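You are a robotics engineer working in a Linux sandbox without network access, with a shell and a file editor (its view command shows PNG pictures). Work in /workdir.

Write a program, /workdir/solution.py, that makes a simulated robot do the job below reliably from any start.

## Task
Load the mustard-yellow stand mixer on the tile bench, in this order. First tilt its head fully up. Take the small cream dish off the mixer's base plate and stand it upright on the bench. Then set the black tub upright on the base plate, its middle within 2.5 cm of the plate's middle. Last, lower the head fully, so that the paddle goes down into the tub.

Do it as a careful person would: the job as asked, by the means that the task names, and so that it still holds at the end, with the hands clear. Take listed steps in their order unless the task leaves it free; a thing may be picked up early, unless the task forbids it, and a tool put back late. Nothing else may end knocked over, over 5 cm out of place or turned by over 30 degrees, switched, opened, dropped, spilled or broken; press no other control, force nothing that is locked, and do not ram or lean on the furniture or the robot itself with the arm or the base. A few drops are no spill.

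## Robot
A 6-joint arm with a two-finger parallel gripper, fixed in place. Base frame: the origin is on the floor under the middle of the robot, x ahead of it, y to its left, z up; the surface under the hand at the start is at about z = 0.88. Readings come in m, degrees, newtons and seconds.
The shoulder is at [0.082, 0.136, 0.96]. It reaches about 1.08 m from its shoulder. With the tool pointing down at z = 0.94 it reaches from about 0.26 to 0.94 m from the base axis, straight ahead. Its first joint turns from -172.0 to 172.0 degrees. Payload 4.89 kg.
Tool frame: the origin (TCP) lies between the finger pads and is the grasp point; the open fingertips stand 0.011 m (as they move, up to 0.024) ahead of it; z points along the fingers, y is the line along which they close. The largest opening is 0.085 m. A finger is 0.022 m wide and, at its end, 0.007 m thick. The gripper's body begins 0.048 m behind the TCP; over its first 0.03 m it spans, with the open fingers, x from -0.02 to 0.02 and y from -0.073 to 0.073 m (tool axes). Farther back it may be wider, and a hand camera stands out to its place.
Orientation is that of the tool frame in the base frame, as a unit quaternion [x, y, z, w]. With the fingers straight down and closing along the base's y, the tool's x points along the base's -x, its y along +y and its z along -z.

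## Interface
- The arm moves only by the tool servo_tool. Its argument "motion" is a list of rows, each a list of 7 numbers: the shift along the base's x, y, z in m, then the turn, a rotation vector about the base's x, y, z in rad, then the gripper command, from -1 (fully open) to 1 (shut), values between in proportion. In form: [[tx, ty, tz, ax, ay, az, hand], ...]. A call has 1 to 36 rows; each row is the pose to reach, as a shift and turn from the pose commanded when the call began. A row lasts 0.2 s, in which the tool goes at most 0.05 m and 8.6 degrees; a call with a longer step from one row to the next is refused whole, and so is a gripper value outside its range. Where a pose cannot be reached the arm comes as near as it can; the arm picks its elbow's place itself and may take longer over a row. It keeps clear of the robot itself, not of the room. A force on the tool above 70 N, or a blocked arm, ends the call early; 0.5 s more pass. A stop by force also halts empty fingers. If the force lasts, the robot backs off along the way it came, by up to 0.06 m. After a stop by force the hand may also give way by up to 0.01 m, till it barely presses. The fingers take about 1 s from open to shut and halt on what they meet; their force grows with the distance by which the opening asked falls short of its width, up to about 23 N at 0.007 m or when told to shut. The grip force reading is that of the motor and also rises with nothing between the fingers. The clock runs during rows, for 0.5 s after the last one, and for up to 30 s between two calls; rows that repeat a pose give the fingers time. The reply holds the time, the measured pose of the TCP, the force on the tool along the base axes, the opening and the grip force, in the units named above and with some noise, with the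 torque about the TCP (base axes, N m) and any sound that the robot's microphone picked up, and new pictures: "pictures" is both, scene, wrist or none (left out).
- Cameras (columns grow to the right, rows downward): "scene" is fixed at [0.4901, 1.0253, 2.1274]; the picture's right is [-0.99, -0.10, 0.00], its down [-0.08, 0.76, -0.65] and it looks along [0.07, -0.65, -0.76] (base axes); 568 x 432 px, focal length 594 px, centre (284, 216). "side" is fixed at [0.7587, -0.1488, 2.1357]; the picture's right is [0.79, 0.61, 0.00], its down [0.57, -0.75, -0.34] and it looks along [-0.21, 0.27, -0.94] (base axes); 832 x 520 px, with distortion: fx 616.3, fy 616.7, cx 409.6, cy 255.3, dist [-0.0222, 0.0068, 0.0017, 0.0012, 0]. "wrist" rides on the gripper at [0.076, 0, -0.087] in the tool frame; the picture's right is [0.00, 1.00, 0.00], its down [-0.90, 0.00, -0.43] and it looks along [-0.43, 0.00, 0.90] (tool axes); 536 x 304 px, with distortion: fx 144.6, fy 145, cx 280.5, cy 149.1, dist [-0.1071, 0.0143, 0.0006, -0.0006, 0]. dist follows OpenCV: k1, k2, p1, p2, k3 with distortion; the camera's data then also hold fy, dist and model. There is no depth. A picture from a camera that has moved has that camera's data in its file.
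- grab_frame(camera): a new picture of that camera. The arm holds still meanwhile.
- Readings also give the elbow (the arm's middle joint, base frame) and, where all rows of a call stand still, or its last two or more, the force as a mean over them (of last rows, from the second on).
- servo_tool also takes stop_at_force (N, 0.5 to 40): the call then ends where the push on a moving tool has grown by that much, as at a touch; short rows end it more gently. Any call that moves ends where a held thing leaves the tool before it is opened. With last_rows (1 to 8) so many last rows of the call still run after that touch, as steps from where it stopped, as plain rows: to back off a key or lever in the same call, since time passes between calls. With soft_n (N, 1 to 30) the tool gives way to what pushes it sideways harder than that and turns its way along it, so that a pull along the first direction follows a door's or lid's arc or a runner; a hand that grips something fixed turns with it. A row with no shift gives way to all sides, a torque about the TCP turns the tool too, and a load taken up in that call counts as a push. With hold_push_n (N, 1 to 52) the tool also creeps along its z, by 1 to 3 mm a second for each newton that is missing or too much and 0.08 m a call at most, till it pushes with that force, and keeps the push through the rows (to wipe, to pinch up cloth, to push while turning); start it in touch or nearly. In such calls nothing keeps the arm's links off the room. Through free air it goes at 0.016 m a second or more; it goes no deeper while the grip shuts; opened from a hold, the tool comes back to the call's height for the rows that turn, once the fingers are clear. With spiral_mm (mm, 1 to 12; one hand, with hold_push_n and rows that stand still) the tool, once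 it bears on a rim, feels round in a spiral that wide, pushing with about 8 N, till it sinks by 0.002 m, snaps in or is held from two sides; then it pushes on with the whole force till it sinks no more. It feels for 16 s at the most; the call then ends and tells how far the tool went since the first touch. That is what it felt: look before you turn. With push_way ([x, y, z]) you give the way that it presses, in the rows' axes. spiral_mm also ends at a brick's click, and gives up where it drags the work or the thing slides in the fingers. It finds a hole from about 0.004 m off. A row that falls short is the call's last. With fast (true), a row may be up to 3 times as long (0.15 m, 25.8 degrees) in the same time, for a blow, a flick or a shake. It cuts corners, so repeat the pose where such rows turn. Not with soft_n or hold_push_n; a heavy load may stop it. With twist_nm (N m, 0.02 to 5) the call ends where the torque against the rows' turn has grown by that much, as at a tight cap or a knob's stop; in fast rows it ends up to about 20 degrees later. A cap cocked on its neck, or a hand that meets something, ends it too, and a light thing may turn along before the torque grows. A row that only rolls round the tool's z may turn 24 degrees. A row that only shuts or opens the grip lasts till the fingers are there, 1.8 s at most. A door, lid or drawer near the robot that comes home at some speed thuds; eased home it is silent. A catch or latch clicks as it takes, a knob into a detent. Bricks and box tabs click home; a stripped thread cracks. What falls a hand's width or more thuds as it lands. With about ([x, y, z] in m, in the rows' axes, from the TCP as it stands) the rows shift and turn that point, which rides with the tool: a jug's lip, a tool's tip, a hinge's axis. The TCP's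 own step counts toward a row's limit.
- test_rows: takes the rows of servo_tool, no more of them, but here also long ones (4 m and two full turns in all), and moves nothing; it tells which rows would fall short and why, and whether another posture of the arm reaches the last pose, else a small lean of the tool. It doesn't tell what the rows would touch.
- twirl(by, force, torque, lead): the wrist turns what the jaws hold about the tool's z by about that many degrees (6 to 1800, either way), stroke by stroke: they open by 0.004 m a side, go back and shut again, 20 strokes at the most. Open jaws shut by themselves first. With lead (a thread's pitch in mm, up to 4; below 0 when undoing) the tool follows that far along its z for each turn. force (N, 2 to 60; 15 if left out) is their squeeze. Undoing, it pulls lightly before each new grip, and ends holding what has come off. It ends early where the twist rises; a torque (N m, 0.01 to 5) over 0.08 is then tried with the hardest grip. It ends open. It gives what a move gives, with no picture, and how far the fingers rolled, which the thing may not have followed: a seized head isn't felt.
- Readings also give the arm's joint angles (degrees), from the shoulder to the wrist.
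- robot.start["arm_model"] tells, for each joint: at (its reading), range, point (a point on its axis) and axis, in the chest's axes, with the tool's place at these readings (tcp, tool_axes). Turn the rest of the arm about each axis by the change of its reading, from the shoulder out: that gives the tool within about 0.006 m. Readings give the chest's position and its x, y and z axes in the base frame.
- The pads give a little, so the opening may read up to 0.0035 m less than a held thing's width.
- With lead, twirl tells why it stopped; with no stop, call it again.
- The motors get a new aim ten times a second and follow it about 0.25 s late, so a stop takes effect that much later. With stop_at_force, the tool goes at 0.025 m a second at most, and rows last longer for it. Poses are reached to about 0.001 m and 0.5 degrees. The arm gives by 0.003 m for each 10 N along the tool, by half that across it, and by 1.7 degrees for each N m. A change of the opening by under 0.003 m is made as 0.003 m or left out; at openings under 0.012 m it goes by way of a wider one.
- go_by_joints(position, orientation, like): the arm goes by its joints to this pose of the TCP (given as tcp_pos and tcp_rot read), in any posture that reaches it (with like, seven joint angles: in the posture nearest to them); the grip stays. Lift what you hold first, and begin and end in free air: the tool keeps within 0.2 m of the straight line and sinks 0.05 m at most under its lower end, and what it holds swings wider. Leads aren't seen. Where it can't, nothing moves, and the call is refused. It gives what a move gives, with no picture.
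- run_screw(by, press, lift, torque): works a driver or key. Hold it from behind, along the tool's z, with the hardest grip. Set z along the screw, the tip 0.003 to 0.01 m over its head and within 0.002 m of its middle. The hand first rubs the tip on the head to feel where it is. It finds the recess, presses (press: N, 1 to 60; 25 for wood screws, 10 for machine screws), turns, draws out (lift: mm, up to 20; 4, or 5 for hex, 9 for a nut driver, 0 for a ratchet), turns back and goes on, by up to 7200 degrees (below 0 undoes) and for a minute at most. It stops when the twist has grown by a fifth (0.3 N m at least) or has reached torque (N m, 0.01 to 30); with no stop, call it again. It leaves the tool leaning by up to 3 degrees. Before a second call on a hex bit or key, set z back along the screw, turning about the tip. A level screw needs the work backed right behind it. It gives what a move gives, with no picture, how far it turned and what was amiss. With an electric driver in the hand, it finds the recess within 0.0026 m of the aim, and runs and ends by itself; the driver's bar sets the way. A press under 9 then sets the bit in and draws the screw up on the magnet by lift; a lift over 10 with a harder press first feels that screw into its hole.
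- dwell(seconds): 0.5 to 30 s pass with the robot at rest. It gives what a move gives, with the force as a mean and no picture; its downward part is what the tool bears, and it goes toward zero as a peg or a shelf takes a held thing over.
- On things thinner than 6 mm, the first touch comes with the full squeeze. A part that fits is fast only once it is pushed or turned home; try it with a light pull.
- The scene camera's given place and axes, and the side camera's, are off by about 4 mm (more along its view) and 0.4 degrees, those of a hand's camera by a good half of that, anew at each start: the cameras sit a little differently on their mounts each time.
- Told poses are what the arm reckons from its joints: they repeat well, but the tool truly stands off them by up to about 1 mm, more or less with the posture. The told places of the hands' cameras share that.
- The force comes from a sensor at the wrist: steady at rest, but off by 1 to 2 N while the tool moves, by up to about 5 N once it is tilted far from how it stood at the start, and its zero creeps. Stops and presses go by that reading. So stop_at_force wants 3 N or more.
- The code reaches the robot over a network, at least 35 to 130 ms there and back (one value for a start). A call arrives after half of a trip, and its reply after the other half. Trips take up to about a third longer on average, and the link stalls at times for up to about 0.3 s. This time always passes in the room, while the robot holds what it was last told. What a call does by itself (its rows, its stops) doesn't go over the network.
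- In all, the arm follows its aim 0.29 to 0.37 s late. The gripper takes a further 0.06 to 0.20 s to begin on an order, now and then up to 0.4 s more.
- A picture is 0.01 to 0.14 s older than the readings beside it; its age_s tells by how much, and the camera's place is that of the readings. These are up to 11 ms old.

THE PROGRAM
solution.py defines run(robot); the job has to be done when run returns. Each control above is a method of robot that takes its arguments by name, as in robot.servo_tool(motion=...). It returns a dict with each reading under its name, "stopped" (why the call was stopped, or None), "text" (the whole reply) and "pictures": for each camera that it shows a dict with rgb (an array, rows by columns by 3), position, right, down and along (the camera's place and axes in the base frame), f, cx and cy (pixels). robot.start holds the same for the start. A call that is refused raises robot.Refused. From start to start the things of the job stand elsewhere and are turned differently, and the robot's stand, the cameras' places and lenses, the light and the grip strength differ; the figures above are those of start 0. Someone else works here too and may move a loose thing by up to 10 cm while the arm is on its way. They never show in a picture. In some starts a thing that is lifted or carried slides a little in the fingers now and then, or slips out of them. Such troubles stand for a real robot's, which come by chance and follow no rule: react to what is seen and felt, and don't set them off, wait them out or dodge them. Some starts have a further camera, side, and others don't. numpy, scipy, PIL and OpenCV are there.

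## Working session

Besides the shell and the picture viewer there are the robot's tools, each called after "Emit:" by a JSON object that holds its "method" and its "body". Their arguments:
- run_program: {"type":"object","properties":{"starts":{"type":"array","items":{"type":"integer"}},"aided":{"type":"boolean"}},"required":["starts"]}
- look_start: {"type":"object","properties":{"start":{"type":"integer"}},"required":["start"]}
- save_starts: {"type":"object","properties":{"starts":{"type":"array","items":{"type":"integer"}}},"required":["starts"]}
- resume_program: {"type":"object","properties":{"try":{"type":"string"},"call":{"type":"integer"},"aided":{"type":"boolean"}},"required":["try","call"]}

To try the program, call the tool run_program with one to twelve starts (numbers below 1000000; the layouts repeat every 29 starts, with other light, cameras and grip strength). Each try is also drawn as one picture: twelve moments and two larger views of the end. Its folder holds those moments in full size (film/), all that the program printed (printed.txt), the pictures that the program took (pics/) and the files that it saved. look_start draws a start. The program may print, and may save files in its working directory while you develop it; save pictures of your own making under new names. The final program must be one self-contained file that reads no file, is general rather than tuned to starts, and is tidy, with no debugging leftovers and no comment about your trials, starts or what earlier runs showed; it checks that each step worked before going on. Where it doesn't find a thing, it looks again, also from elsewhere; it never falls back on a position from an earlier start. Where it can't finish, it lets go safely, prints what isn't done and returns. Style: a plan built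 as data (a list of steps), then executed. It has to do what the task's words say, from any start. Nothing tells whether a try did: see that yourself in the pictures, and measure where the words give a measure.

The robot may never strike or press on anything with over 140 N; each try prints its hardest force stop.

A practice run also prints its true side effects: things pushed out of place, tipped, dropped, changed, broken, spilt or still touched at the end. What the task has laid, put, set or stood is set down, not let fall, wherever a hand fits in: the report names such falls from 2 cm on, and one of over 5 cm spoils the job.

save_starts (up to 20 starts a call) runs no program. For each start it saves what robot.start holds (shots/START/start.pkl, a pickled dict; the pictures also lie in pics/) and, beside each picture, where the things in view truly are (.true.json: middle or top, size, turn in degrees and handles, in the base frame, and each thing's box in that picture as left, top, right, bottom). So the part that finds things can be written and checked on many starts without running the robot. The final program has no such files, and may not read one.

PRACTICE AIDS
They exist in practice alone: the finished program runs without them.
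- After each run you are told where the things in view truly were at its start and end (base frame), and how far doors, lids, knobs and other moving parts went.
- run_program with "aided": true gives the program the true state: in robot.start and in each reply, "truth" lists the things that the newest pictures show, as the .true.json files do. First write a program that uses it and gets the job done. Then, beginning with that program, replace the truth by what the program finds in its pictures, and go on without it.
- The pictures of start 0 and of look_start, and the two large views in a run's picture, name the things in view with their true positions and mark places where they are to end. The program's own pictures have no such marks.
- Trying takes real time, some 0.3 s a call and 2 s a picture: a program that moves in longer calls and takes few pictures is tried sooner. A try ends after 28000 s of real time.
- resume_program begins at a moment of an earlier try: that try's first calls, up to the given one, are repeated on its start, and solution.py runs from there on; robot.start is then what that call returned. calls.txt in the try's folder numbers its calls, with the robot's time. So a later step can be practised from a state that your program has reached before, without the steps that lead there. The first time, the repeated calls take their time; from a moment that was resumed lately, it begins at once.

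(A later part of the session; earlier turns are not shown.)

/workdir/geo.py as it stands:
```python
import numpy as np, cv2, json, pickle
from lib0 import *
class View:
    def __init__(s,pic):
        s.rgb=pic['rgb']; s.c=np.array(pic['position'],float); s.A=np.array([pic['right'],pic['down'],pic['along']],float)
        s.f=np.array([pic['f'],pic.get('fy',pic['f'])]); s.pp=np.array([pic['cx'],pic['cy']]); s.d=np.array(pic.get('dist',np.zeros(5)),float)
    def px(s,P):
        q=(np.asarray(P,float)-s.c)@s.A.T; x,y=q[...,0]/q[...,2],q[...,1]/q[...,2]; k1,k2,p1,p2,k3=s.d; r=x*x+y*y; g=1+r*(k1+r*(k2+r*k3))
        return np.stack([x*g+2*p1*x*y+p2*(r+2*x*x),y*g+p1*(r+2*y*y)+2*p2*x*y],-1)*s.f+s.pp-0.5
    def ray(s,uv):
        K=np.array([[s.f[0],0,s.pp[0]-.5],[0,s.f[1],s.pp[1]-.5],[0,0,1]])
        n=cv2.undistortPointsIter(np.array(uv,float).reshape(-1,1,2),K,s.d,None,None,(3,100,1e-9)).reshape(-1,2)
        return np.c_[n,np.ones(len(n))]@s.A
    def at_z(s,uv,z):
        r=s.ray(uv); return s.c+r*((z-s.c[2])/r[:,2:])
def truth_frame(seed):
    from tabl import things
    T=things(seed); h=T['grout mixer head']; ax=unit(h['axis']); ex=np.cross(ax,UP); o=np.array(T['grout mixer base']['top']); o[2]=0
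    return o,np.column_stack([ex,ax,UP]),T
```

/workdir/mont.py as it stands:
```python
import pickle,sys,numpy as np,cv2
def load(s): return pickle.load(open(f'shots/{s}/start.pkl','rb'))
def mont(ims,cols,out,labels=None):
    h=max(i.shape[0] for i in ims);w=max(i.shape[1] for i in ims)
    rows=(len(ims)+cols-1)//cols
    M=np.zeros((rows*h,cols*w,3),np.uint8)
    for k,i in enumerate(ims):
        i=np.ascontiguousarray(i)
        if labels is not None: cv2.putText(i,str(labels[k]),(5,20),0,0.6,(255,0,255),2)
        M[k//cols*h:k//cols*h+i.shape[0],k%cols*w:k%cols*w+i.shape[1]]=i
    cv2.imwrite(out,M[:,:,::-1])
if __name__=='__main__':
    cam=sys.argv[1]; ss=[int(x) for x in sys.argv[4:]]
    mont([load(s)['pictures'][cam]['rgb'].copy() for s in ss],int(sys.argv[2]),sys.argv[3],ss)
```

```bash
cd /workdir && cat src/b_vision.py && cat dev.py && cat lib0.py && cat e2.py
```

```text
# ---------------------------------------------------------------- seeing

def ramp(value, zero, one):
    return np.clip((value - zero) / (one - zero), 0, 1)


class View:
    """One picture with its camera, its colour maps and the parts of the arm that may hide things."""

    def __init__(self, picture, balls, radii):
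        self.eye = np.array(picture["position"], float)
        self.axes = np.array([picture["right"], picture["down"], picture["along"]], float)
        self.focal = np.array([picture["f"], picture.get("fy", picture["f"])])
        self.centre = np.array([picture["cx"], picture["cy"]]) - 0.5
        self.dist = picture.get("dist", np.zeros(5))
        self.size = np.array(picture["rgb"].shape[1::-1])
        outside = length(balls - self.eye) > radii + 0.02
        self.balls, self.radii = balls[outside] - self.eye, radii[outside]

        red, green, blue = np.moveaxis(cv2.GaussianBlur(picture["rgb"].astype(np.float32), (0, 0), 0.7) + 5, 2, 0)
        warm, yellow = np.log(red / green), np.log(green / blue)
        woody = (red > 0.6 * np.median(red)) & (warm > 0.12) & (warm < 0.5) & (yellow > 0.25) & (yellow < 0.7)
        usual = [np.median(channel[woody] if woody.any() else channel) for channel in (red, blue, warm, yellow)]
        light, warm = red / usual[0], warm - usual[2]
        yellow = yellow - usual[3] - 1.6 * warm
        self.maps = {
            "mustard": ramp(yellow, 0.08, 0.50) * ramp(warm, -0.28, -0.18) * ramp(light, 0.12, 0.22),
            "black": ramp(light, 0.75, 0.10),
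            "cream": ramp(blue / usual[1], 0.30, 2.40),
            "wood": (warm > -0.14) & (warm < 0.25) & (yellow < 0.27) & (light > 0.22),
        }
        self.maps = {name: image.astype(np.float32) for name, image in self.maps.items()}

    def pixels(self, points):
        local = (points - self.eye) @ self.axes.T
        x, y = np.moveaxis(local[..., :2] / np.maximum(local[..., 2:], 1e-3), -1, 0)
        k1, k2, p1, p2, k3 = self.dist
        r2 = x * x + y * y
        gain = 1 + r2 * (k1 + r2 * (k2 + r2 * k3))
        bent = [x * gain + 2 * p1 * x * y + p2 * (r2 + 2 * x * x), y * gain + p1 * (r2 + 2 * y * y) + 2 * p2 * x * y]
        return np.stack(bent, -1) * self.focal + self.centre

    def sample(self, colour, pixels):
        return ndimage.map_coordinates(self.maps[colour], np.moveaxis(pixels[..., ::-1], -1, 0), order=1, mode="nearest")

    def shade(self, colour, points):
        return self.sample(colour, self.pixels(points))

    def shows(self, points, solids=(), margin=0.0):
        """Which points are in the picture and hidden by neither the arm nor the solids."""
        pixels, reach, rays = self.pixels(points), length(points - self.eye), unit(points - self.eye)
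        shown = ((pixels > 2) & (pixels < self.size - 3)).all(-1) & (rays @ self.axes[2] > 0.3)
        along = rays[shown] @ self.balls.T
        hit = (length(self.balls) ** 2 - along ** 2 < (1.15 * self.radii) ** 2) & (along > 0) & (along < reach[shown][:, None])
        shown[shown] = ~hit.any(-1)
        for solid in solids:
            shown[shown] = solid.entry(self.eye, rays[shown], margin) > reach[shown]
        return shown


def outline(solid, eye, spacing=0.005):
    """Points round the silhouette of a convex solid, and the way it runs at each."""
    along = unit(solid.distance(eye - 0.001 * np.eye(3)) - solid.distance(eye + 0.001 * np.eye(3)))
    right = unit(np.cross(along, np.eye(3)[np.argmin(np.abs(along))]))
    cloud = solid.surface()
    flat = (cloud - eye) @ np.array([right, np.cross(along, right)]).T / ((cloud - eye) @ along)[:, None]
    hull = cv2.convexHull(flat.astype(np.float32), returnPoints=False)[:, 0]
    loop = cloud[np.append(hull, hull[0])]
    walked = np.append(0, np.cumsum(length(np.diff(loop, axis=0))))
    stations = np.arange(0, walked[-1], spacing)
    points = np.column_stack([np.interp(stations, walked, column) for column in loop.T])
    return points, unit(np.roll(points, -1, 0) - np.roll(points, 1, 0))


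def edge_offsets(view, solid, others, span):
    """Outline points in view, their outward normals, and the pixels to and strength of the edges there."""
    points, tangents = outline(solid, view.eye)
    keep = view.shows(points, others, 0.002)
    for other in others:
        if other.colour == solid.colour:
            keep &= np.isinf(other.entry(view.eye, unit(points - view.eye), 0.004))
    points, tangents = points[keep], tangents[keep]
    pixels = view.pixels(points)
    normals = unit(view.pixels(points + 0.001 * tangents) - pixels)[:, ::-1] * (1, -1)
    outward = np.cross(tangents, unit(points - view.eye))
    reach = np.clip(length(view.pixels(points + span * unit(outward)) - pixels), 2.0, 24.0)
    steps = np.arange(-28, 28.1, 0.5)
    profile = view.sample(solid.colour, pixels[:, None] + steps[:, None] * normals[:, None])
    fall = -8 * ndimage.gaussian_filter1d(profile, 1.5, axis=1, order=1)
    wanted = np.maximum(fall, 0) * np.maximum(1 - (steps / (1.5 * reach[:, None])) ** 2, 0)
    rows, best = np.arange(len(points)), np.clip(wanted.argmax(1), 1, len(steps) - 2)
    before, peak, after = fall[rows, best - 1], fall[rows, best], fall[rows, best + 1]
    offsets = steps[best] + 0.5 * np.clip((after - before) / np.maximum(4 * peak - 2 * before - 2 * after, 1e-6), -1, 1)
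    return points, normals, offsets, ramp(peak, 0.04, 0.22), reach


def fit(thing, views, leeway, spans, others=()):
    """Slide the thing's outline onto the edges in the views.

    leeway names what may change, with about how much; spans says how far to look for edges in
    each round. Returns the thing, the share of its outline that lies on edges, and that length.
    """
    scales, moved_by = np.array(list(leeway.values())), np.zeros(len(leeway))
    share, matched = 0.0, 0.0
    for span in spans:
        solids = thing.solids()
        nudged = [thing.moved(**{name: 0.01 * scale}).solids() for name, scale in leeway.items()]
        slopes, misses, strengths, reaches = [], [], [], []
        for view, (index, solid) in product(views, enumerate(solids)):
            if solid.colour is None:
                continue
            rest = [*solids[:index], *solids[index + 1:], *others]
            points, normals, offsets, strength, reach = edge_offsets(view, solid, rest, span)
            local = (points - solid.origin) @ solid.axes
            shifts = [view.pixels(local @ n[index].axes.T + n[index].origin) - view.pixels(points) for n in nudged]
            slopes.append(np.stack([100 * (shift * normals).sum(-1) for shift in shifts], -1))
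            misses.append(offsets), strengths.append(strength), reaches.append(reach)
        slopes, misses, strengths, reaches = map(np.concatenate, (slopes, misses, strengths, reaches))
        if len(misses) < 8:
            return thing, 0.0, 0.0
        step = np.zeros(len(leeway))
        for tolerance in (1.0, 0.5, 0.3, 0.25):
            weights = strengths / (1 + ((misses - slopes @ step) / np.maximum(tolerance * reaches, 0.7)) ** 2) ** 2
            weighted = 0.3 * slopes.T * weights
            step = np.linalg.solve(weighted @ slopes + np.eye(len(leeway)), weighted @ misses - moved_by)
        moved_by += step
        thing = thing.moved(**dict(zip(leeway, step * scales)))
        on_edge = strengths * (np.abs(misses - slopes @ step) < np.maximum(1.3, 0.5 * reaches))
        share, matched = on_edge.mean(), 0.005 * on_edge.sum()
    return thing, share, matched


WIDE = (0.025, 0.018, 0.012, 0.008, 0.005, 0.004)
NARROW = (0.012, 0.008, 0.005, 0.004)


def spot_mixer(views, robot_base):
    """Search everything in reach for a mixer that faces the robot; None if there is none."""
    reach = np.arange(-1.1, 1.1, 0.02)
    middles = np.array([(x, y, 0) for x, y in product(reach, reach) if 0.4 < np.hypot(x, y) < 1.2])
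    mustard = np.array([(x, y, 1.20) for x in (-0.10, -0.04, 0.04, 0.10) for y in (-0.04, 0.04)]
                       + [(x, y, PLATE_TOP) for x in (-0.135, -0.05, 0.04, 0.135) for y in (-0.095, 0.095)]
                       + [(0.11, 0, z) for z in (0.95, 1.0, 1.05, 1.10)])
    beside = np.array([(x, y, BENCH) for x in (-0.13, -0.05, 0.03) for y in (-0.14, 0.14)]
                      + [(-0.18, y, BENCH) for y in (-0.08, 0, 0.08)])
    seen = sum(view.shade("mustard", middles + 1.18 * UP) * view.shows(middles + 1.18 * UP) for view in views)
    middles = middles[seen > 0.5]
    if not len(middles):
        return None
    bearings = np.degrees(np.arctan2(*(middles - robot_base)[:, 1::-1].T))
    yaws = (bearings[:, None] + np.arange(-72, 73, 8)).ravel()
    middles = np.repeat(middles, len(yaws) // len(middles), 0)
    probes = middles[:, None] + np.vstack([mustard, beside]) @ np.swapaxes(turn(UP, yaws), 1, 2)
    signs = np.append(np.ones(len(mustard)), -np.ones(len(beside)))
    scores = sum(((view.shade("mustard", probes) - 0.3) * view.shows(probes)) @ signs for view in views)
    guesses = [Mixer(middles[i] - 0.05 * turn(UP, yaws[i])[:, 0], yaws[i]) for i in np.argsort(-scores)[:3]]
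    fits = [fit(guess, views, dict(x=0.05, y=0.05, yaw=15), WIDE) for guess in guesses]
    mixer, share, matched = max(fits, key=lambda result: result[2])
    return mixer if share > 0.25 and matched > 0.35 else None


def vessel_likeness(view, kind, feet, solids):
    """How much the picture looks like such a vessel standing at each of these places, 0 to 1."""
    ring, gap = circle(20), 0.006
    rims, soles = feet[:, None] + ring * kind.rim + UP * kind.height, feet[:, None] + ring * kind.foot
    wall_shows = (((view.eye - soles) * (ring - UP * (kind.rim - kind.foot) / kind.height)).sum(-1) > 0)[..., None]
    inside = np.where(wall_shows, soles + 2 * gap * UP, rims - ring * 0.003 - (kind is TUB) * gap * UP)
    outside = np.where(wall_shows, soles, rims + gap * UP) + 1.5 * gap * ring
    shown = view.shows(outside, solids)
    contrast = np.clip((view.shade(kind.colour, inside) - view.shade(kind.colour, outside)) / 0.3, -0.5, 1)
    in_colour = ramp(view.shade(kind.colour, rims - ring * 0.003), 0.25, 0.55)
    return ((contrast + in_colour) * shown).sum(-1) / (2 * np.maximum(shown.sum(-1), 12))


def spot_vessel(view, kind, mixer, others, around, radius):
    """The best match for the vessel within the radius of a place, or None."""
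    steps = np.arange(-radius, radius, 0.008)
    feet = mixer.standing(around + np.array([(x, y, 0) for x, y in product(steps, steps) if np.hypot(x, y) < radius]))
    solids = [mixer.parts[name] for name in ("column", "yoke", "head")] + list(others)
    feet = feet[view.shows(feet + UP * kind.height / 2) | view.shows(feet + UP * kind.height + kind.rim * unit(view.axes[1] * (-1, -1, 0)))]
    for solid in solids:
        feet = feet[solid.distance(feet + UP * 0.02) > 0.6 * kind.rim]
    scores = vessel_likeness(view, kind, feet, solids)
    found = []
    while len(found) < 3 and len(feet) and scores.max() > 0.45:
        foot = feet[scores.argmax()]
        vessel, share, matched = fit(Vessel(kind, foot, np.eye(3)), [view], dict(x=0.02, y=0.02), NARROW, solids)
        found.append((share * scores.max() * (matched > 1.5 * kind.rim), vessel))
        apart = length(feet - foot) > 0.03
        feet, scores = feet[apart], scores[apart]
    return max(found, key=lambda result: result[0], default=(0, None))
import pickle,glob,time,json
for f in sorted(glob.glob('/workdir/src/[a-y]_*.py')): exec(compile(open(f).read(),f,'exec'))
from mont import load,mont
from geo import truth_frame
ARM=Arm(load(0))
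def mkview(pic,p,R,w):
    _,_,C,r=ARM.posture(np.array(p,float),R,w); v=View(pic,C,r); v.rgb=pic['rgb']; return v
def startviews(s):
    d=load(s); R=Rotation.from_quat(d['tcp_rot']).as_matrix()
    return {k:mkview(p,d['tcp_pos'],R,d['width']) for k,p in d['pictures'].items()}
def true_mixer(s):
    o,A,T=truth_frame(s); return Mixer(o,float(np.degrees(np.arctan2(A[1,0],A[0,0])))),T
def draw(v,things,k=2,others=(),span=0.004):
    im=cv2.resize(v.rgb,None,fx=k,fy=k,interpolation=cv2.INTER_CUBIC)
    for t in things:
        S=t.solids()
        for i,s in enumerate(S):
            if s.colour is None: continue
            P,N,off,st,reach=edge_offsets(v,s,[*S[:i],*S[i+1:],*others],span)
            for u,o_,w,r in zip(v.pixels(P),off,st,reach):
                cv2.circle(im,tuple(((u+.5)*k).astype(int).tolist()),1,(0,255,0) if w>.5 and abs(o_)<max(1.3,.5*r) else (255,0,0),-1)
    return im
import numpy as np, pickle
from scipy.spatial.transform import Rotation as Rot
UP=np.array([0,0,1.])
def unit(v): 
    v=np.asarray(v,float); return v/np.linalg.norm(v)
def rot(axis,deg): return Rot.from_rotvec(np.asarray(axis,float)*np.radians(deg)).as_matrix()
def frame(z,y):
    z=unit(z); y=unit(np.asarray(y,float)-z*(z@y)); return np.column_stack([np.cross(y,z),y,z])
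def fk(start,q):
    m=start['arm_model']; R=np.eye(3); t=np.zeros(3); pts=[]
    for i in range(7):
        p=np.array(m['point'][i]); pts.append(R@p+t)
        if np.linalg.norm(m['axis'][i])<.5: continue
        Ri=rot(unit(m['axis'][i]),q[i]-m['at'][i]); t=t+R@(p-Ri@p); R=R@Ri
    c=np.array(start['chest position'])
    return R@np.array(m['tcp'])+t+c, R@np.array(m['tool_axes']).T, np.array(pts)+c
def ik(p,R):
    z=R[:,2]; W=p-0.242*z-np.array([0.06,0,0.96])
    h=np.hypot(W[0],W[1]); q1=np.arctan2(W[1],W[0])-np.arcsin(0.134/h)
    n=np.array([-np.sin(q1),np.cos(q1),0]); f=np.array([np.cos(q1),np.sin(q1),0])
    a=unit(np.cross(n,z)); P=W+0.1*a; r,hh=P@f,P[2]; d=np.hypot(r,hh)
    c=(d*d-.425**2-.392**2)/(2*.425*.392)
    if abs(c)>1: return None,d
    q3=np.arccos(c); q2=np.arctan2(r,hh)-np.arctan2(.392*np.sin(q3),.425+.392*np.cos(q3))
    q4=q2+q3-np.arctan2(-a@f,-a[2])+np.pi/2
    q4=(q4+np.radians(77))%(2*np.pi)-np.radians(77)
    q5=np.arccos(n@z)
    q6=np.arctan2(np.cross(a,R[:,0])@z,a@R[:,0])
    return np.degrees([q1,q2,0,q3,q4,q5,q6]),d
class Bot:
    def __init__(s,robot):
        s.r=robot; s.last=robot.start; s.grip=-1; s.shots=[]
    @property
    def p(s): return np.array(s.last['tcp_pos'])
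    @property
    def R(s): return Rot.from_quat(s.last['tcp_rot']).as_matrix()
    def rows(s,poses,**kw):
        p,R=s.p,s.R
        rows=[[*(a-p),*Rot.from_matrix(B@R.T).as_rotvec(),s.grip] for a,B in poses]
        s.last=s.r.servo_tool(motion=[[float(x) for x in r] for r in rows],**kw)
        return s.last
    def go(s,p,R=None,step=0.04,turn=7,**kw):
        R=s.R if R is None else R; p=np.array(p,float)
        p0,R0=s.p,s.R; rv=Rot.from_matrix(R@R0.T).as_rotvec()
        n=int(max(1,np.ceil(np.linalg.norm(p-p0)/step),np.ceil(np.degrees(np.linalg.norm(rv))/turn)))
        poses=[(p0+(p-p0)*k/n,Rot.from_rotvec(rv*k/n).as_matrix()@R0) for k in range(1,n+1)]
        for i in range(0,n,36):
            s.rows(poses[i:i+36],**kw)
            if s.last['stopped']: break
        return s.last
    def hand(s,w):
        s.grip=float(np.clip(1-2*w/0.085,-1,1)); s.last=s.r.servo_tool(motion=[[0,0,0,0,0,0,s.grip]]); return s.last
    def say(s,tag):
        L=s.last; print(tag,'t',L['time_s'],'p',L['tcp_pos'],'F',L['contact_force'],'T',L['ft_torque'],'w',L['width'],L['finger_force'],'q',L['joint angles'],L['stopped'])
    def shot(s,cam,tag):
        L=s.r.grab_frame(camera=cam); pic=L['pictures'][cam]
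        s.shots.append(dict(tag=tag,cam=cam,pic=pic,p=s.p,R=s.R,w=s.last['width'],q=s.last['joint angles'],truth=L.get('truth')))
        pickle.dump(s.shots,open('shots.pkl','wb')); return pic
def mixer_truth(start):
    T={t['name']:t for t in (start['truth']['things'] if isinstance(start['truth'],dict) else start['truth'])}
    h=T['grout mixer head']; ax=unit(h['axis']); ex=np.cross(ax,UP)
    o=np.array(h['pivot'])-0.19*ex; o[2]=0
    return o,np.column_stack([ex,ax,UP]),T
def hpose(o,A,theta,pitch,yaw,back=0,dr=0):
    a=np.radians(theta+9.46); r=0.3041+dr
    p=np.array([0.19-r*np.cos(a),0,1.13+r*np.sin(a)])
    pi,ya=np.radians([pitch,yaw])
    R=rot([0,1,0],pitch)@rot(UP,yaw)@frame([1,0,0],[0,0,1])
    return o+A@(p-back*R[:,2]),A@R
def rim_pose(c,A,r,z,phi,lean,flare=0,top=1):
    f=np.radians(phi); rad=A@np.array([np.cos(f),np.sin(f),0]); t=np.cross(UP,rad)
    up=rot(t,flare)@UP; l=np.radians(lean)
    zz=-(np.cos(l)*up+np.sin(l)*t); x=top*(-t*np.cos(l)+up*np.sin(l))
    return np.array([c[0],c[1],z])+r*rad,np.column_stack([x,np.cross(zz,x),zz])
def tr(b,names=('ramekin','grout tub','grout mixer head')):
    for t in b.shots[-1]['truth'] or []:
        if t['name'] in names: print('   ',t['name'],t['centre'],t.get('tilt'),t.get('foot_top_z'),t.get('now'))
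def run(robot):
    b=Bot(robot); o=np.array([.7,.28,0]);A=np.eye(3); W=lambda *p:o+A@np.array(p)
    b.grip=0.18
    b.go(W(-0.2,-0.12,1.38))
    p,R=rim_pose(o,A,0.042,0.934,200,35)
    b.go(W(-0.17,-0.15,1.15),R); b.shot('wrist','hub'); b.hand(0.03)
    b.go(p+[0,0,0.06],R); b.shot('wrist','rpre'); b.shot('scene','rpre'); b.say('pre')
    b.go(p,R,stop_at_force=6); b.say('down'); b.shot('wrist','rdown')
    b.hand(0); b.last=robot.dwell(seconds=0.6); b.say('shut'); b.shot('wrist','rshut'); tr(b)
    b.go(p+[0,0,0.02],R,step=0.01); b.last=robot.dwell(seconds=0.6); b.say('lift'); b.shot('wrist','rlift'); b.shot('scene','rlift'); tr(b)
    d=W(0.05,-0.19,0); p2,R2=rim_pose(d,A,0.042,0.914,200,35)
    b.go(p2+[0,0,0.04],R2,step=0.02); b.last=robot.dwell(seconds=0.6); b.say('carried'); b.shot('wrist','rcar'); tr(b)
    b.go(p2-[0,0,0.01],R2,stop_at_force=4); b.say('set'); b.shot('wrist','rset'); tr(b)
    b.hand(0.03); b.go(b.p+[0,0,0.06]); b.shot('wrist','rdone'); tr(b)
    c=np.array([0.408,0.338,0])
    b.go(W(-0.15,-0.15,1.12))
    p,R=rim_pose(c,A,0.070,0.958,200,35)
    b.go(p+[0,0,0.14],R); b.shot('wrist','thigh')
    b.go(p+[0,0,0.06],R); b.shot('wrist','tpre'); b.shot('scene','tpre'); b.say('pre')
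    b.go(p,R,stop_at_force=6); b.last=robot.dwell(seconds=0.6); b.say('down'); b.shot('wrist','tdown')
    b.hand(0); b.last=robot.dwell(seconds=0.6); b.say('shut'); b.shot('wrist','tshut'); tr(b)
    b.go(p+[0,0,0.04],R,step=0.01); b.last=robot.dwell(seconds=0.6); b.say('lift'); b.shot('wrist','tlift'); b.shot('scene','tlift'); tr(b)
    p2,R2=rim_pose(o,A,0.070,0.978,200,35)
    b.go(p2+[0,0,0.02],R2,step=0.02); b.last=robot.dwell(seconds=0.6); b.say('carried'); b.shot('wrist','tcar'); b.shot('scene','tcar');b.shot('side','tcar'); tr(b)
    b.go(p2-[0,0,0.01],R2,stop_at_force=5); b.say('set'); b.shot('wrist','tset'); tr(b)
    b.hand(0.03); b.go(b.p+[0,0,0.05]); b.shot('wrist','tdone'); tr(b)
    b.go(W(-0.2,-0.15,1.1)); b.go(W(-0.22,-0.12,1.36))
    b.go(*hpose(o,A,65,35,10,back=0.10)); b.shot('wrist','hpre'); b.hand(0.035)
    b.go(*hpose(o,A,65,35,10,back=0.004),stop_at_force=8); b.say('in')
    b.hand(0); b.say('shut')
    for th in list(range(60,4,-5))+[2,1,0,-1]:
        b.go(*hpose(o,A,th,15+th*20/65,10,back=0.004),stop_at_force=25); b.say(f'th{th}')
        if b.last['stopped']: print(b.last['text']); break
    b.shot('wrist','low'); tr(b)
    b.hand(0.045); b.go(b.p-0.1*b.R[:,2]); b.shot('wrist','end'); b.shot('scene','end'); tr(b)
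```

```bash
cd /workdir && cat t2.py mont.py geo.py showshots.py ov2.py; cat shots/0/pics/*wrist*.true.json | head -c 3500; ls shots/0 shots/0/pics runs/004_start0; nproc
```

```text
from dev import *
S={s['tag']+s['cam']:s for r in ('003','004') for s in pickle.load(open(f'runs/{r}_start0/shots.pkl','rb'))}
V={k:mkview(s['pic'],s['p'],s['R'],s['w']) for k,s in S.items()}
tm,T=true_mixer(0); ims=[]
for t,th in [('p30',0),('pre12',0),('pre5',0),('after',64.8),('hpre',64.8),('end',0),('hub',64.8),('rpre',64.8)]:
    v=V[t+'wrist']; m,sh,ma=fit(replace(tm,tilt=th).moved(x=.008,y=-.008,yaw=1,tilt=2),[v],dict(x=.02,y=.02,yaw=3,tilt=5),WIDE)
    print(t,np.round(tm.to_local(m.origin)[:2]*1000,1),round(m.yaw,2),round(m.tilt-th,2),round(sh,2),round(ma,2))
    if len(ims)<6: ims.append(draw(v,[m],4)[100:900,600:1500])
mont(ims,2,'v/a.png')
for t,kind,tr in [('hub',DISH,(.7,.28)),('hub',TUB,(.408,.338)),('rpre',DISH,(.782,.334)),('rpre',TUB,(.408,.338)),('rdown',DISH,(.782,.334)),('thigh',TUB,(.408,.338)),('thigh',DISH,(.782,.334)),('tpre',TUB,(.408,.338)),('tdown',TUB,(.408,.338)),('tdone',TUB,(.693,.282)),('hpre',TUB,(.693,.282)),('end',TUB,(.693,.282)),('hpre',DISH,(.79,.336)),('down1',TUB,(.408,.338)),('p40',TUB,(.408,.338)),('rcar',TUB,(.408,.338)),('tpre',DISH,(.782,.334))]:
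    t0=time.time(); q,ve=spot_vessel(V[t+'wrist'],kind,replace(tm,tilt=0 if t in('end','down1','p40') else 65),[],tm.to_base((-.15,0,0)),0.4)
    print(t,kind.name,round(q,2),None if ve is None else np.round((ve.origin[:2]-tr)*1000,1),round(time.time()-t0,2))
for t in ['tshut','tlift','tcar','tset']:
    s=S[t+'wrist']; tr=[x for x in s['truth'] if x['name']=='grout tub'][0]
    rim=s['p']+s['R'][:,1]*.07*np.sign(s['R'][0,1]); g=Vessel(TUB,rim+UP*(.017-.095),np.eye(3))
    ve,sh,ma=fit(g,[V[t+'wrist']],dict(x=.01,y=.01,z=.01,roll=10,pitch=10),WIDE)
    print(t,np.round((ve.origin+ve.axes[:,2]*.0475-tr['centre'])*1000,1),round(ve.tilt,1),np.round(ve.axes[:,2],2),tr['tilt'],round(ve.surface()[:,2].min(),3),tr['foot_top_z'],round(sh,2),round(ma,2))
import pickle,sys,numpy as np,cv2
def load(s): return pickle.load(open(f'shots/{s}/start.pkl','rb'))
def mont(ims,cols,out,labels=None):
    h=max(i.shape[0] for i in ims);w=max(i.shape[1] for i in ims)
    rows=(len(ims)+cols-1)//cols
    M=np.zeros((rows*h,cols*w,3),np.uint8)
    for k,i in enumerate(ims):
        i=np.ascontiguousarray(i)
        if labels is not None: cv2.putText(i,str(labels[k]),(5,20),0,0.6,(255,0,255),2)
        M[k//cols*h:k//cols*h+i.shape[0],k%cols*w:k%cols*w+i.shape[1]]=i
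    cv2.imwrite(out,M[:,:,::-1])
if __name__=='__main__':
    cam=sys.argv[1]; ss=[int(x) for x in sys.argv[4:]]
    mont([load(s)['pictures'][cam]['rgb'].copy() for s in ss],int(sys.argv[2]),sys.argv[3],ss)
import numpy as np, cv2, json, pickle
from lib0 import *
class View:
    def __init__(s,pic):
        s.rgb=pic['rgb']; s.c=np.array(pic['position'],float); s.A=np.array([pic['right'],pic['down'],pic['along']],float)
        s.f=np.array([pic['f'],pic.get('fy',pic['f'])]); s.pp=np.array([pic['cx'],pic['cy']]); s.d=np.array(pic.get('dist',np.zeros(5)),float)
    def px(s,P):
        q=(np.asarray(P,float)-s.c)@s.A.T; x,y=q[...,0]/q[...,2],q[...,1]/q[...,2]; k1,k2,p1,p2,k3=s.d; r=x*x+y*y; g=1+r*(k1+r*(k2+r*k3))
        return np.stack([x*g+2*p1*x*y+p2*(r+2*x*x),y*g+p1*(r+2*y*y)+2*p2*x*y],-1)*s.f+s.pp-0.5
    def ray(s,uv):
        K=np.array([[s.f[0],0,s.pp[0]-.5],[0,s.f[1],s.pp[1]-.5],[0,0,1]])
        n=cv2.undistortPointsIter(np.array(uv,float).reshape(-1,1,2),K,s.d,None,None,(3,100,1e-9)).reshape(-1,2)
        return np.c_[n,np.ones(len(n))]@s.A
    def at_z(s,uv,z):
        r=s.ray(uv); return s.c+r*((z-s.c[2])/r[:,2:])
def truth_frame(seed):
    from tabl import things
    T=things(seed); h=T['grout mixer head']; ax=unit(h['axis']); ex=np.cross(ax,UP); o=np.array(T['grout mixer base']['top']); o[2]=0
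    return o,np.column_stack([ex,ax,UP]),T
import sys,pickle
from mont import *
S=pickle.load(open(sys.argv[1]+'/shots.pkl','rb')); cam=sys.argv[2]; sc=float(sys.argv[3]); cols=int(sys.argv[4]); tags=sys.argv[5:]
S=[s for s in S if s['cam']==cam and (not tags or s['tag'] in tags)]
mont([cv2.resize(s['pic']['rgb'],None,fx=sc,fy=sc,interpolation=cv2.INTER_CUBIC) for s in S],cols,'v/a.png',[s['tag'] for s in S])
exec(open('src/a_geometry.py').read())
import pickle
from geo import View
from mont import *
S={s['tag']+s['cam']:s for r in ('003','004') for s in pickle.load(open(f'runs/{r}_start0/shots.pkl','rb'))}
arm=Arm(load(0)); print(vars(arm))
def panel(pic,p,R,w,k,wrist=False):
    v=View(pic); j,ok,C,r=arm.posture(p,R,w)
    im=cv2.resize((255*(v.rgb/255.)**.55).astype(np.uint8),None,fx=k,fy=k,interpolation=cv2.INTER_CUBIC)
    if wrist: C,r=C[20:-4],r[20:-4]
    for c,rr in zip(C,r):
        d=unit(c-v.c); a=unit(np.cross(d,[.3,.2,1])); b=np.cross(d,a); D=length(c-v.c)
        P=c+(circle(30)[:,:1]*a+circle(30)[:,1:2]*b)*rr/np.sqrt(1-(rr/D)**2)
        P=P[(P-v.c)@v.A[2]>0.3*length(P-v.c)]
        if len(P)>2: cv2.polylines(im,[((v.px(P)+.5)*k).round().astype(np.int32)],False,(0,255,0),1)
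    return im
ims=[]
for t in ['p30wrist','pre5wrist','rprewrist','rliftwrist']:
    s=S[t]; ims.append(panel(s['pic'],s['p'],s['R'],s['w'],1.7,True))
mont(ims,2,'v/a.png')
ims=[]
for t in ['tcarscene','tcarside','afterscene']:
    s=S[t]; ims.append(panel(s['pic'],s['p'],s['R'],s['w'],1.7)[:730,:960] if 'scene' in t else panel(s['pic'],s['p'],s['R'],s['w'],1.4)[:730,:960])
d=load(2); ims.append(panel(d['pictures']['scene'],np.array(d['tcp_pos']),Rotation.from_quat(d['tcp_rot']).as_matrix(),.085,2.4)[:730,400:1360])
mont(ims,2,'v/b.png')
{"time_s": 0.0, "things": [{"name": "grout mixer head", "centre": [0.758, 0.28, 1.175], "handles": [[0.59, 0.28, 1.18]], "moves": "turns", "axis": [0.0, 1.0, 0.0], "pivot": [0.89, 0.28, 1.13], "now": -0.0, "shut_open": [0.0, 65.0], "box": [364, 198, 450, 306]}, {"name": "ramekin", "centre": [0.7, 0.28, 0.923], "size": [0.09, 0.088, 0.046], "yaw": 180.0, "tilt": 0, "foot_top_z": [0.9, 0.946], "box": [332, 158, 363, 182]}, {"name": "tile bench top", "top": [0.65, -0.18, 0.88], "size": [1.39, 0.64], "yaw": -90.0}, {"name": "grout tub", "centre": [0.408, 0.338, 0.928], "size": [0.148, 0.144, 0.095], "yaw": -168.0, "tilt": 0, "foot_top_z": [0.88, 0.975], "box": [353, 36, 432, 112]}, {"name": "grout mixer base", "top": [0.7, 0.28, 0.9], "size": [0.17, 0.17], "yaw": -90.0}, {"name": "water measuring cup", "centre": [0.332, 0.07, 0.935], "size": [0.084, 0.082, 0.11], "yaw": 180.0, "tilt": 0, "foot_top_z": [0.88, 0.99], "box": [262, 5, 308, 58]}, {"name": "wall tile", "centre": [0.82, -0.046, 1.364], "size": [0.15, 0.075, 0.008], "yaw": -91.0, "tilt": 0, "foot_top_z": [1.36, 1.368]}, {"name": "grout sponge", "centre": [0.64, 0.0, 0.903], "corners": [[0.66, -0.056, 0.91], [0.678, 0.046, 0.91], [0.62, 0.056, 0.895], [0.602, -0.046, 0.91]], "top_z":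 0.925, "box": [244, 140, 280, 167]}, {"name": "wall tile", "centre": [0.821, -0.046, 1.372], "size": [0.15, 0.075, 0.008], "yaw": -90.0, "tilt": 0, "foot_top_z": [1.368, 1.376]}, {"name": "mixing paddle", "centre": [0.7, 0.28, 1.011], "moves": "turns", "axis": [0.0, 0.0, 1.0], "pivot": [0.7, 0.28, 1.03], "now": -0.0, "shut_open": [0.0, 360.0], "box": [343, 172, 370, 205]}, {"name": "wall tile", "centre": [0.819, -0.047, 1.38], "size": [0.15, 0.075, 0.008], "yaw": -89.0, "tilt": 0, "foot_top_z": [1.376, 1.384]}, {"name": "wall tile", "centre": [0.821, -0.048, 1.388], "size": [0.15, 0.075, 0.008], "yaw": -89.0, "tilt": 0, "foot_top_z": [1.384, 1.392]}, {"name": "wall tile", "centre": [0.82, -0.048, 1.396], "size": [0.15, 0.075, 0.008], "yaw": -89.0, "tilt": 0, "foot_top_z": [1.392, 1.4]}, {"name": "marked green tile", "centre": [0.4, -0.16, 0.884], "size": [0.15, 0.075, 0.008], "yaw": -90.0, "tilt": 0, "foot_top_z": [0.88, 0.888], "box": [173, 56, 231, 89]}, {"name": "wall tile", "centre": [0.82, -0.219, 1.364], "size": [0.15, 0.075, 0.008], "yaw": -91.0, "tilt": 0, "foot_top_z": [1.36, 1.368]}, {"name": "wall tile", "centre": [0.823, -0.217, 1.372], "size": [0.15, 0.075, 0.008], "yaw": -89.0, "tilt": 0, "foot_top_z": [1.368, 1.376]}]}runs/004_start0:
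calls.txt
film
film.png
pics
printed.txt
shots.pkl
solution.py

shots/0:
pics
start.pkl

shots/0/pics:
000_scene.json
000_scene.png
000_scene.true.json
000_side.json
000_side.png
000_side.true.json
000_wrist.json
000_wrist.png
000_wrist.true.json
2
```

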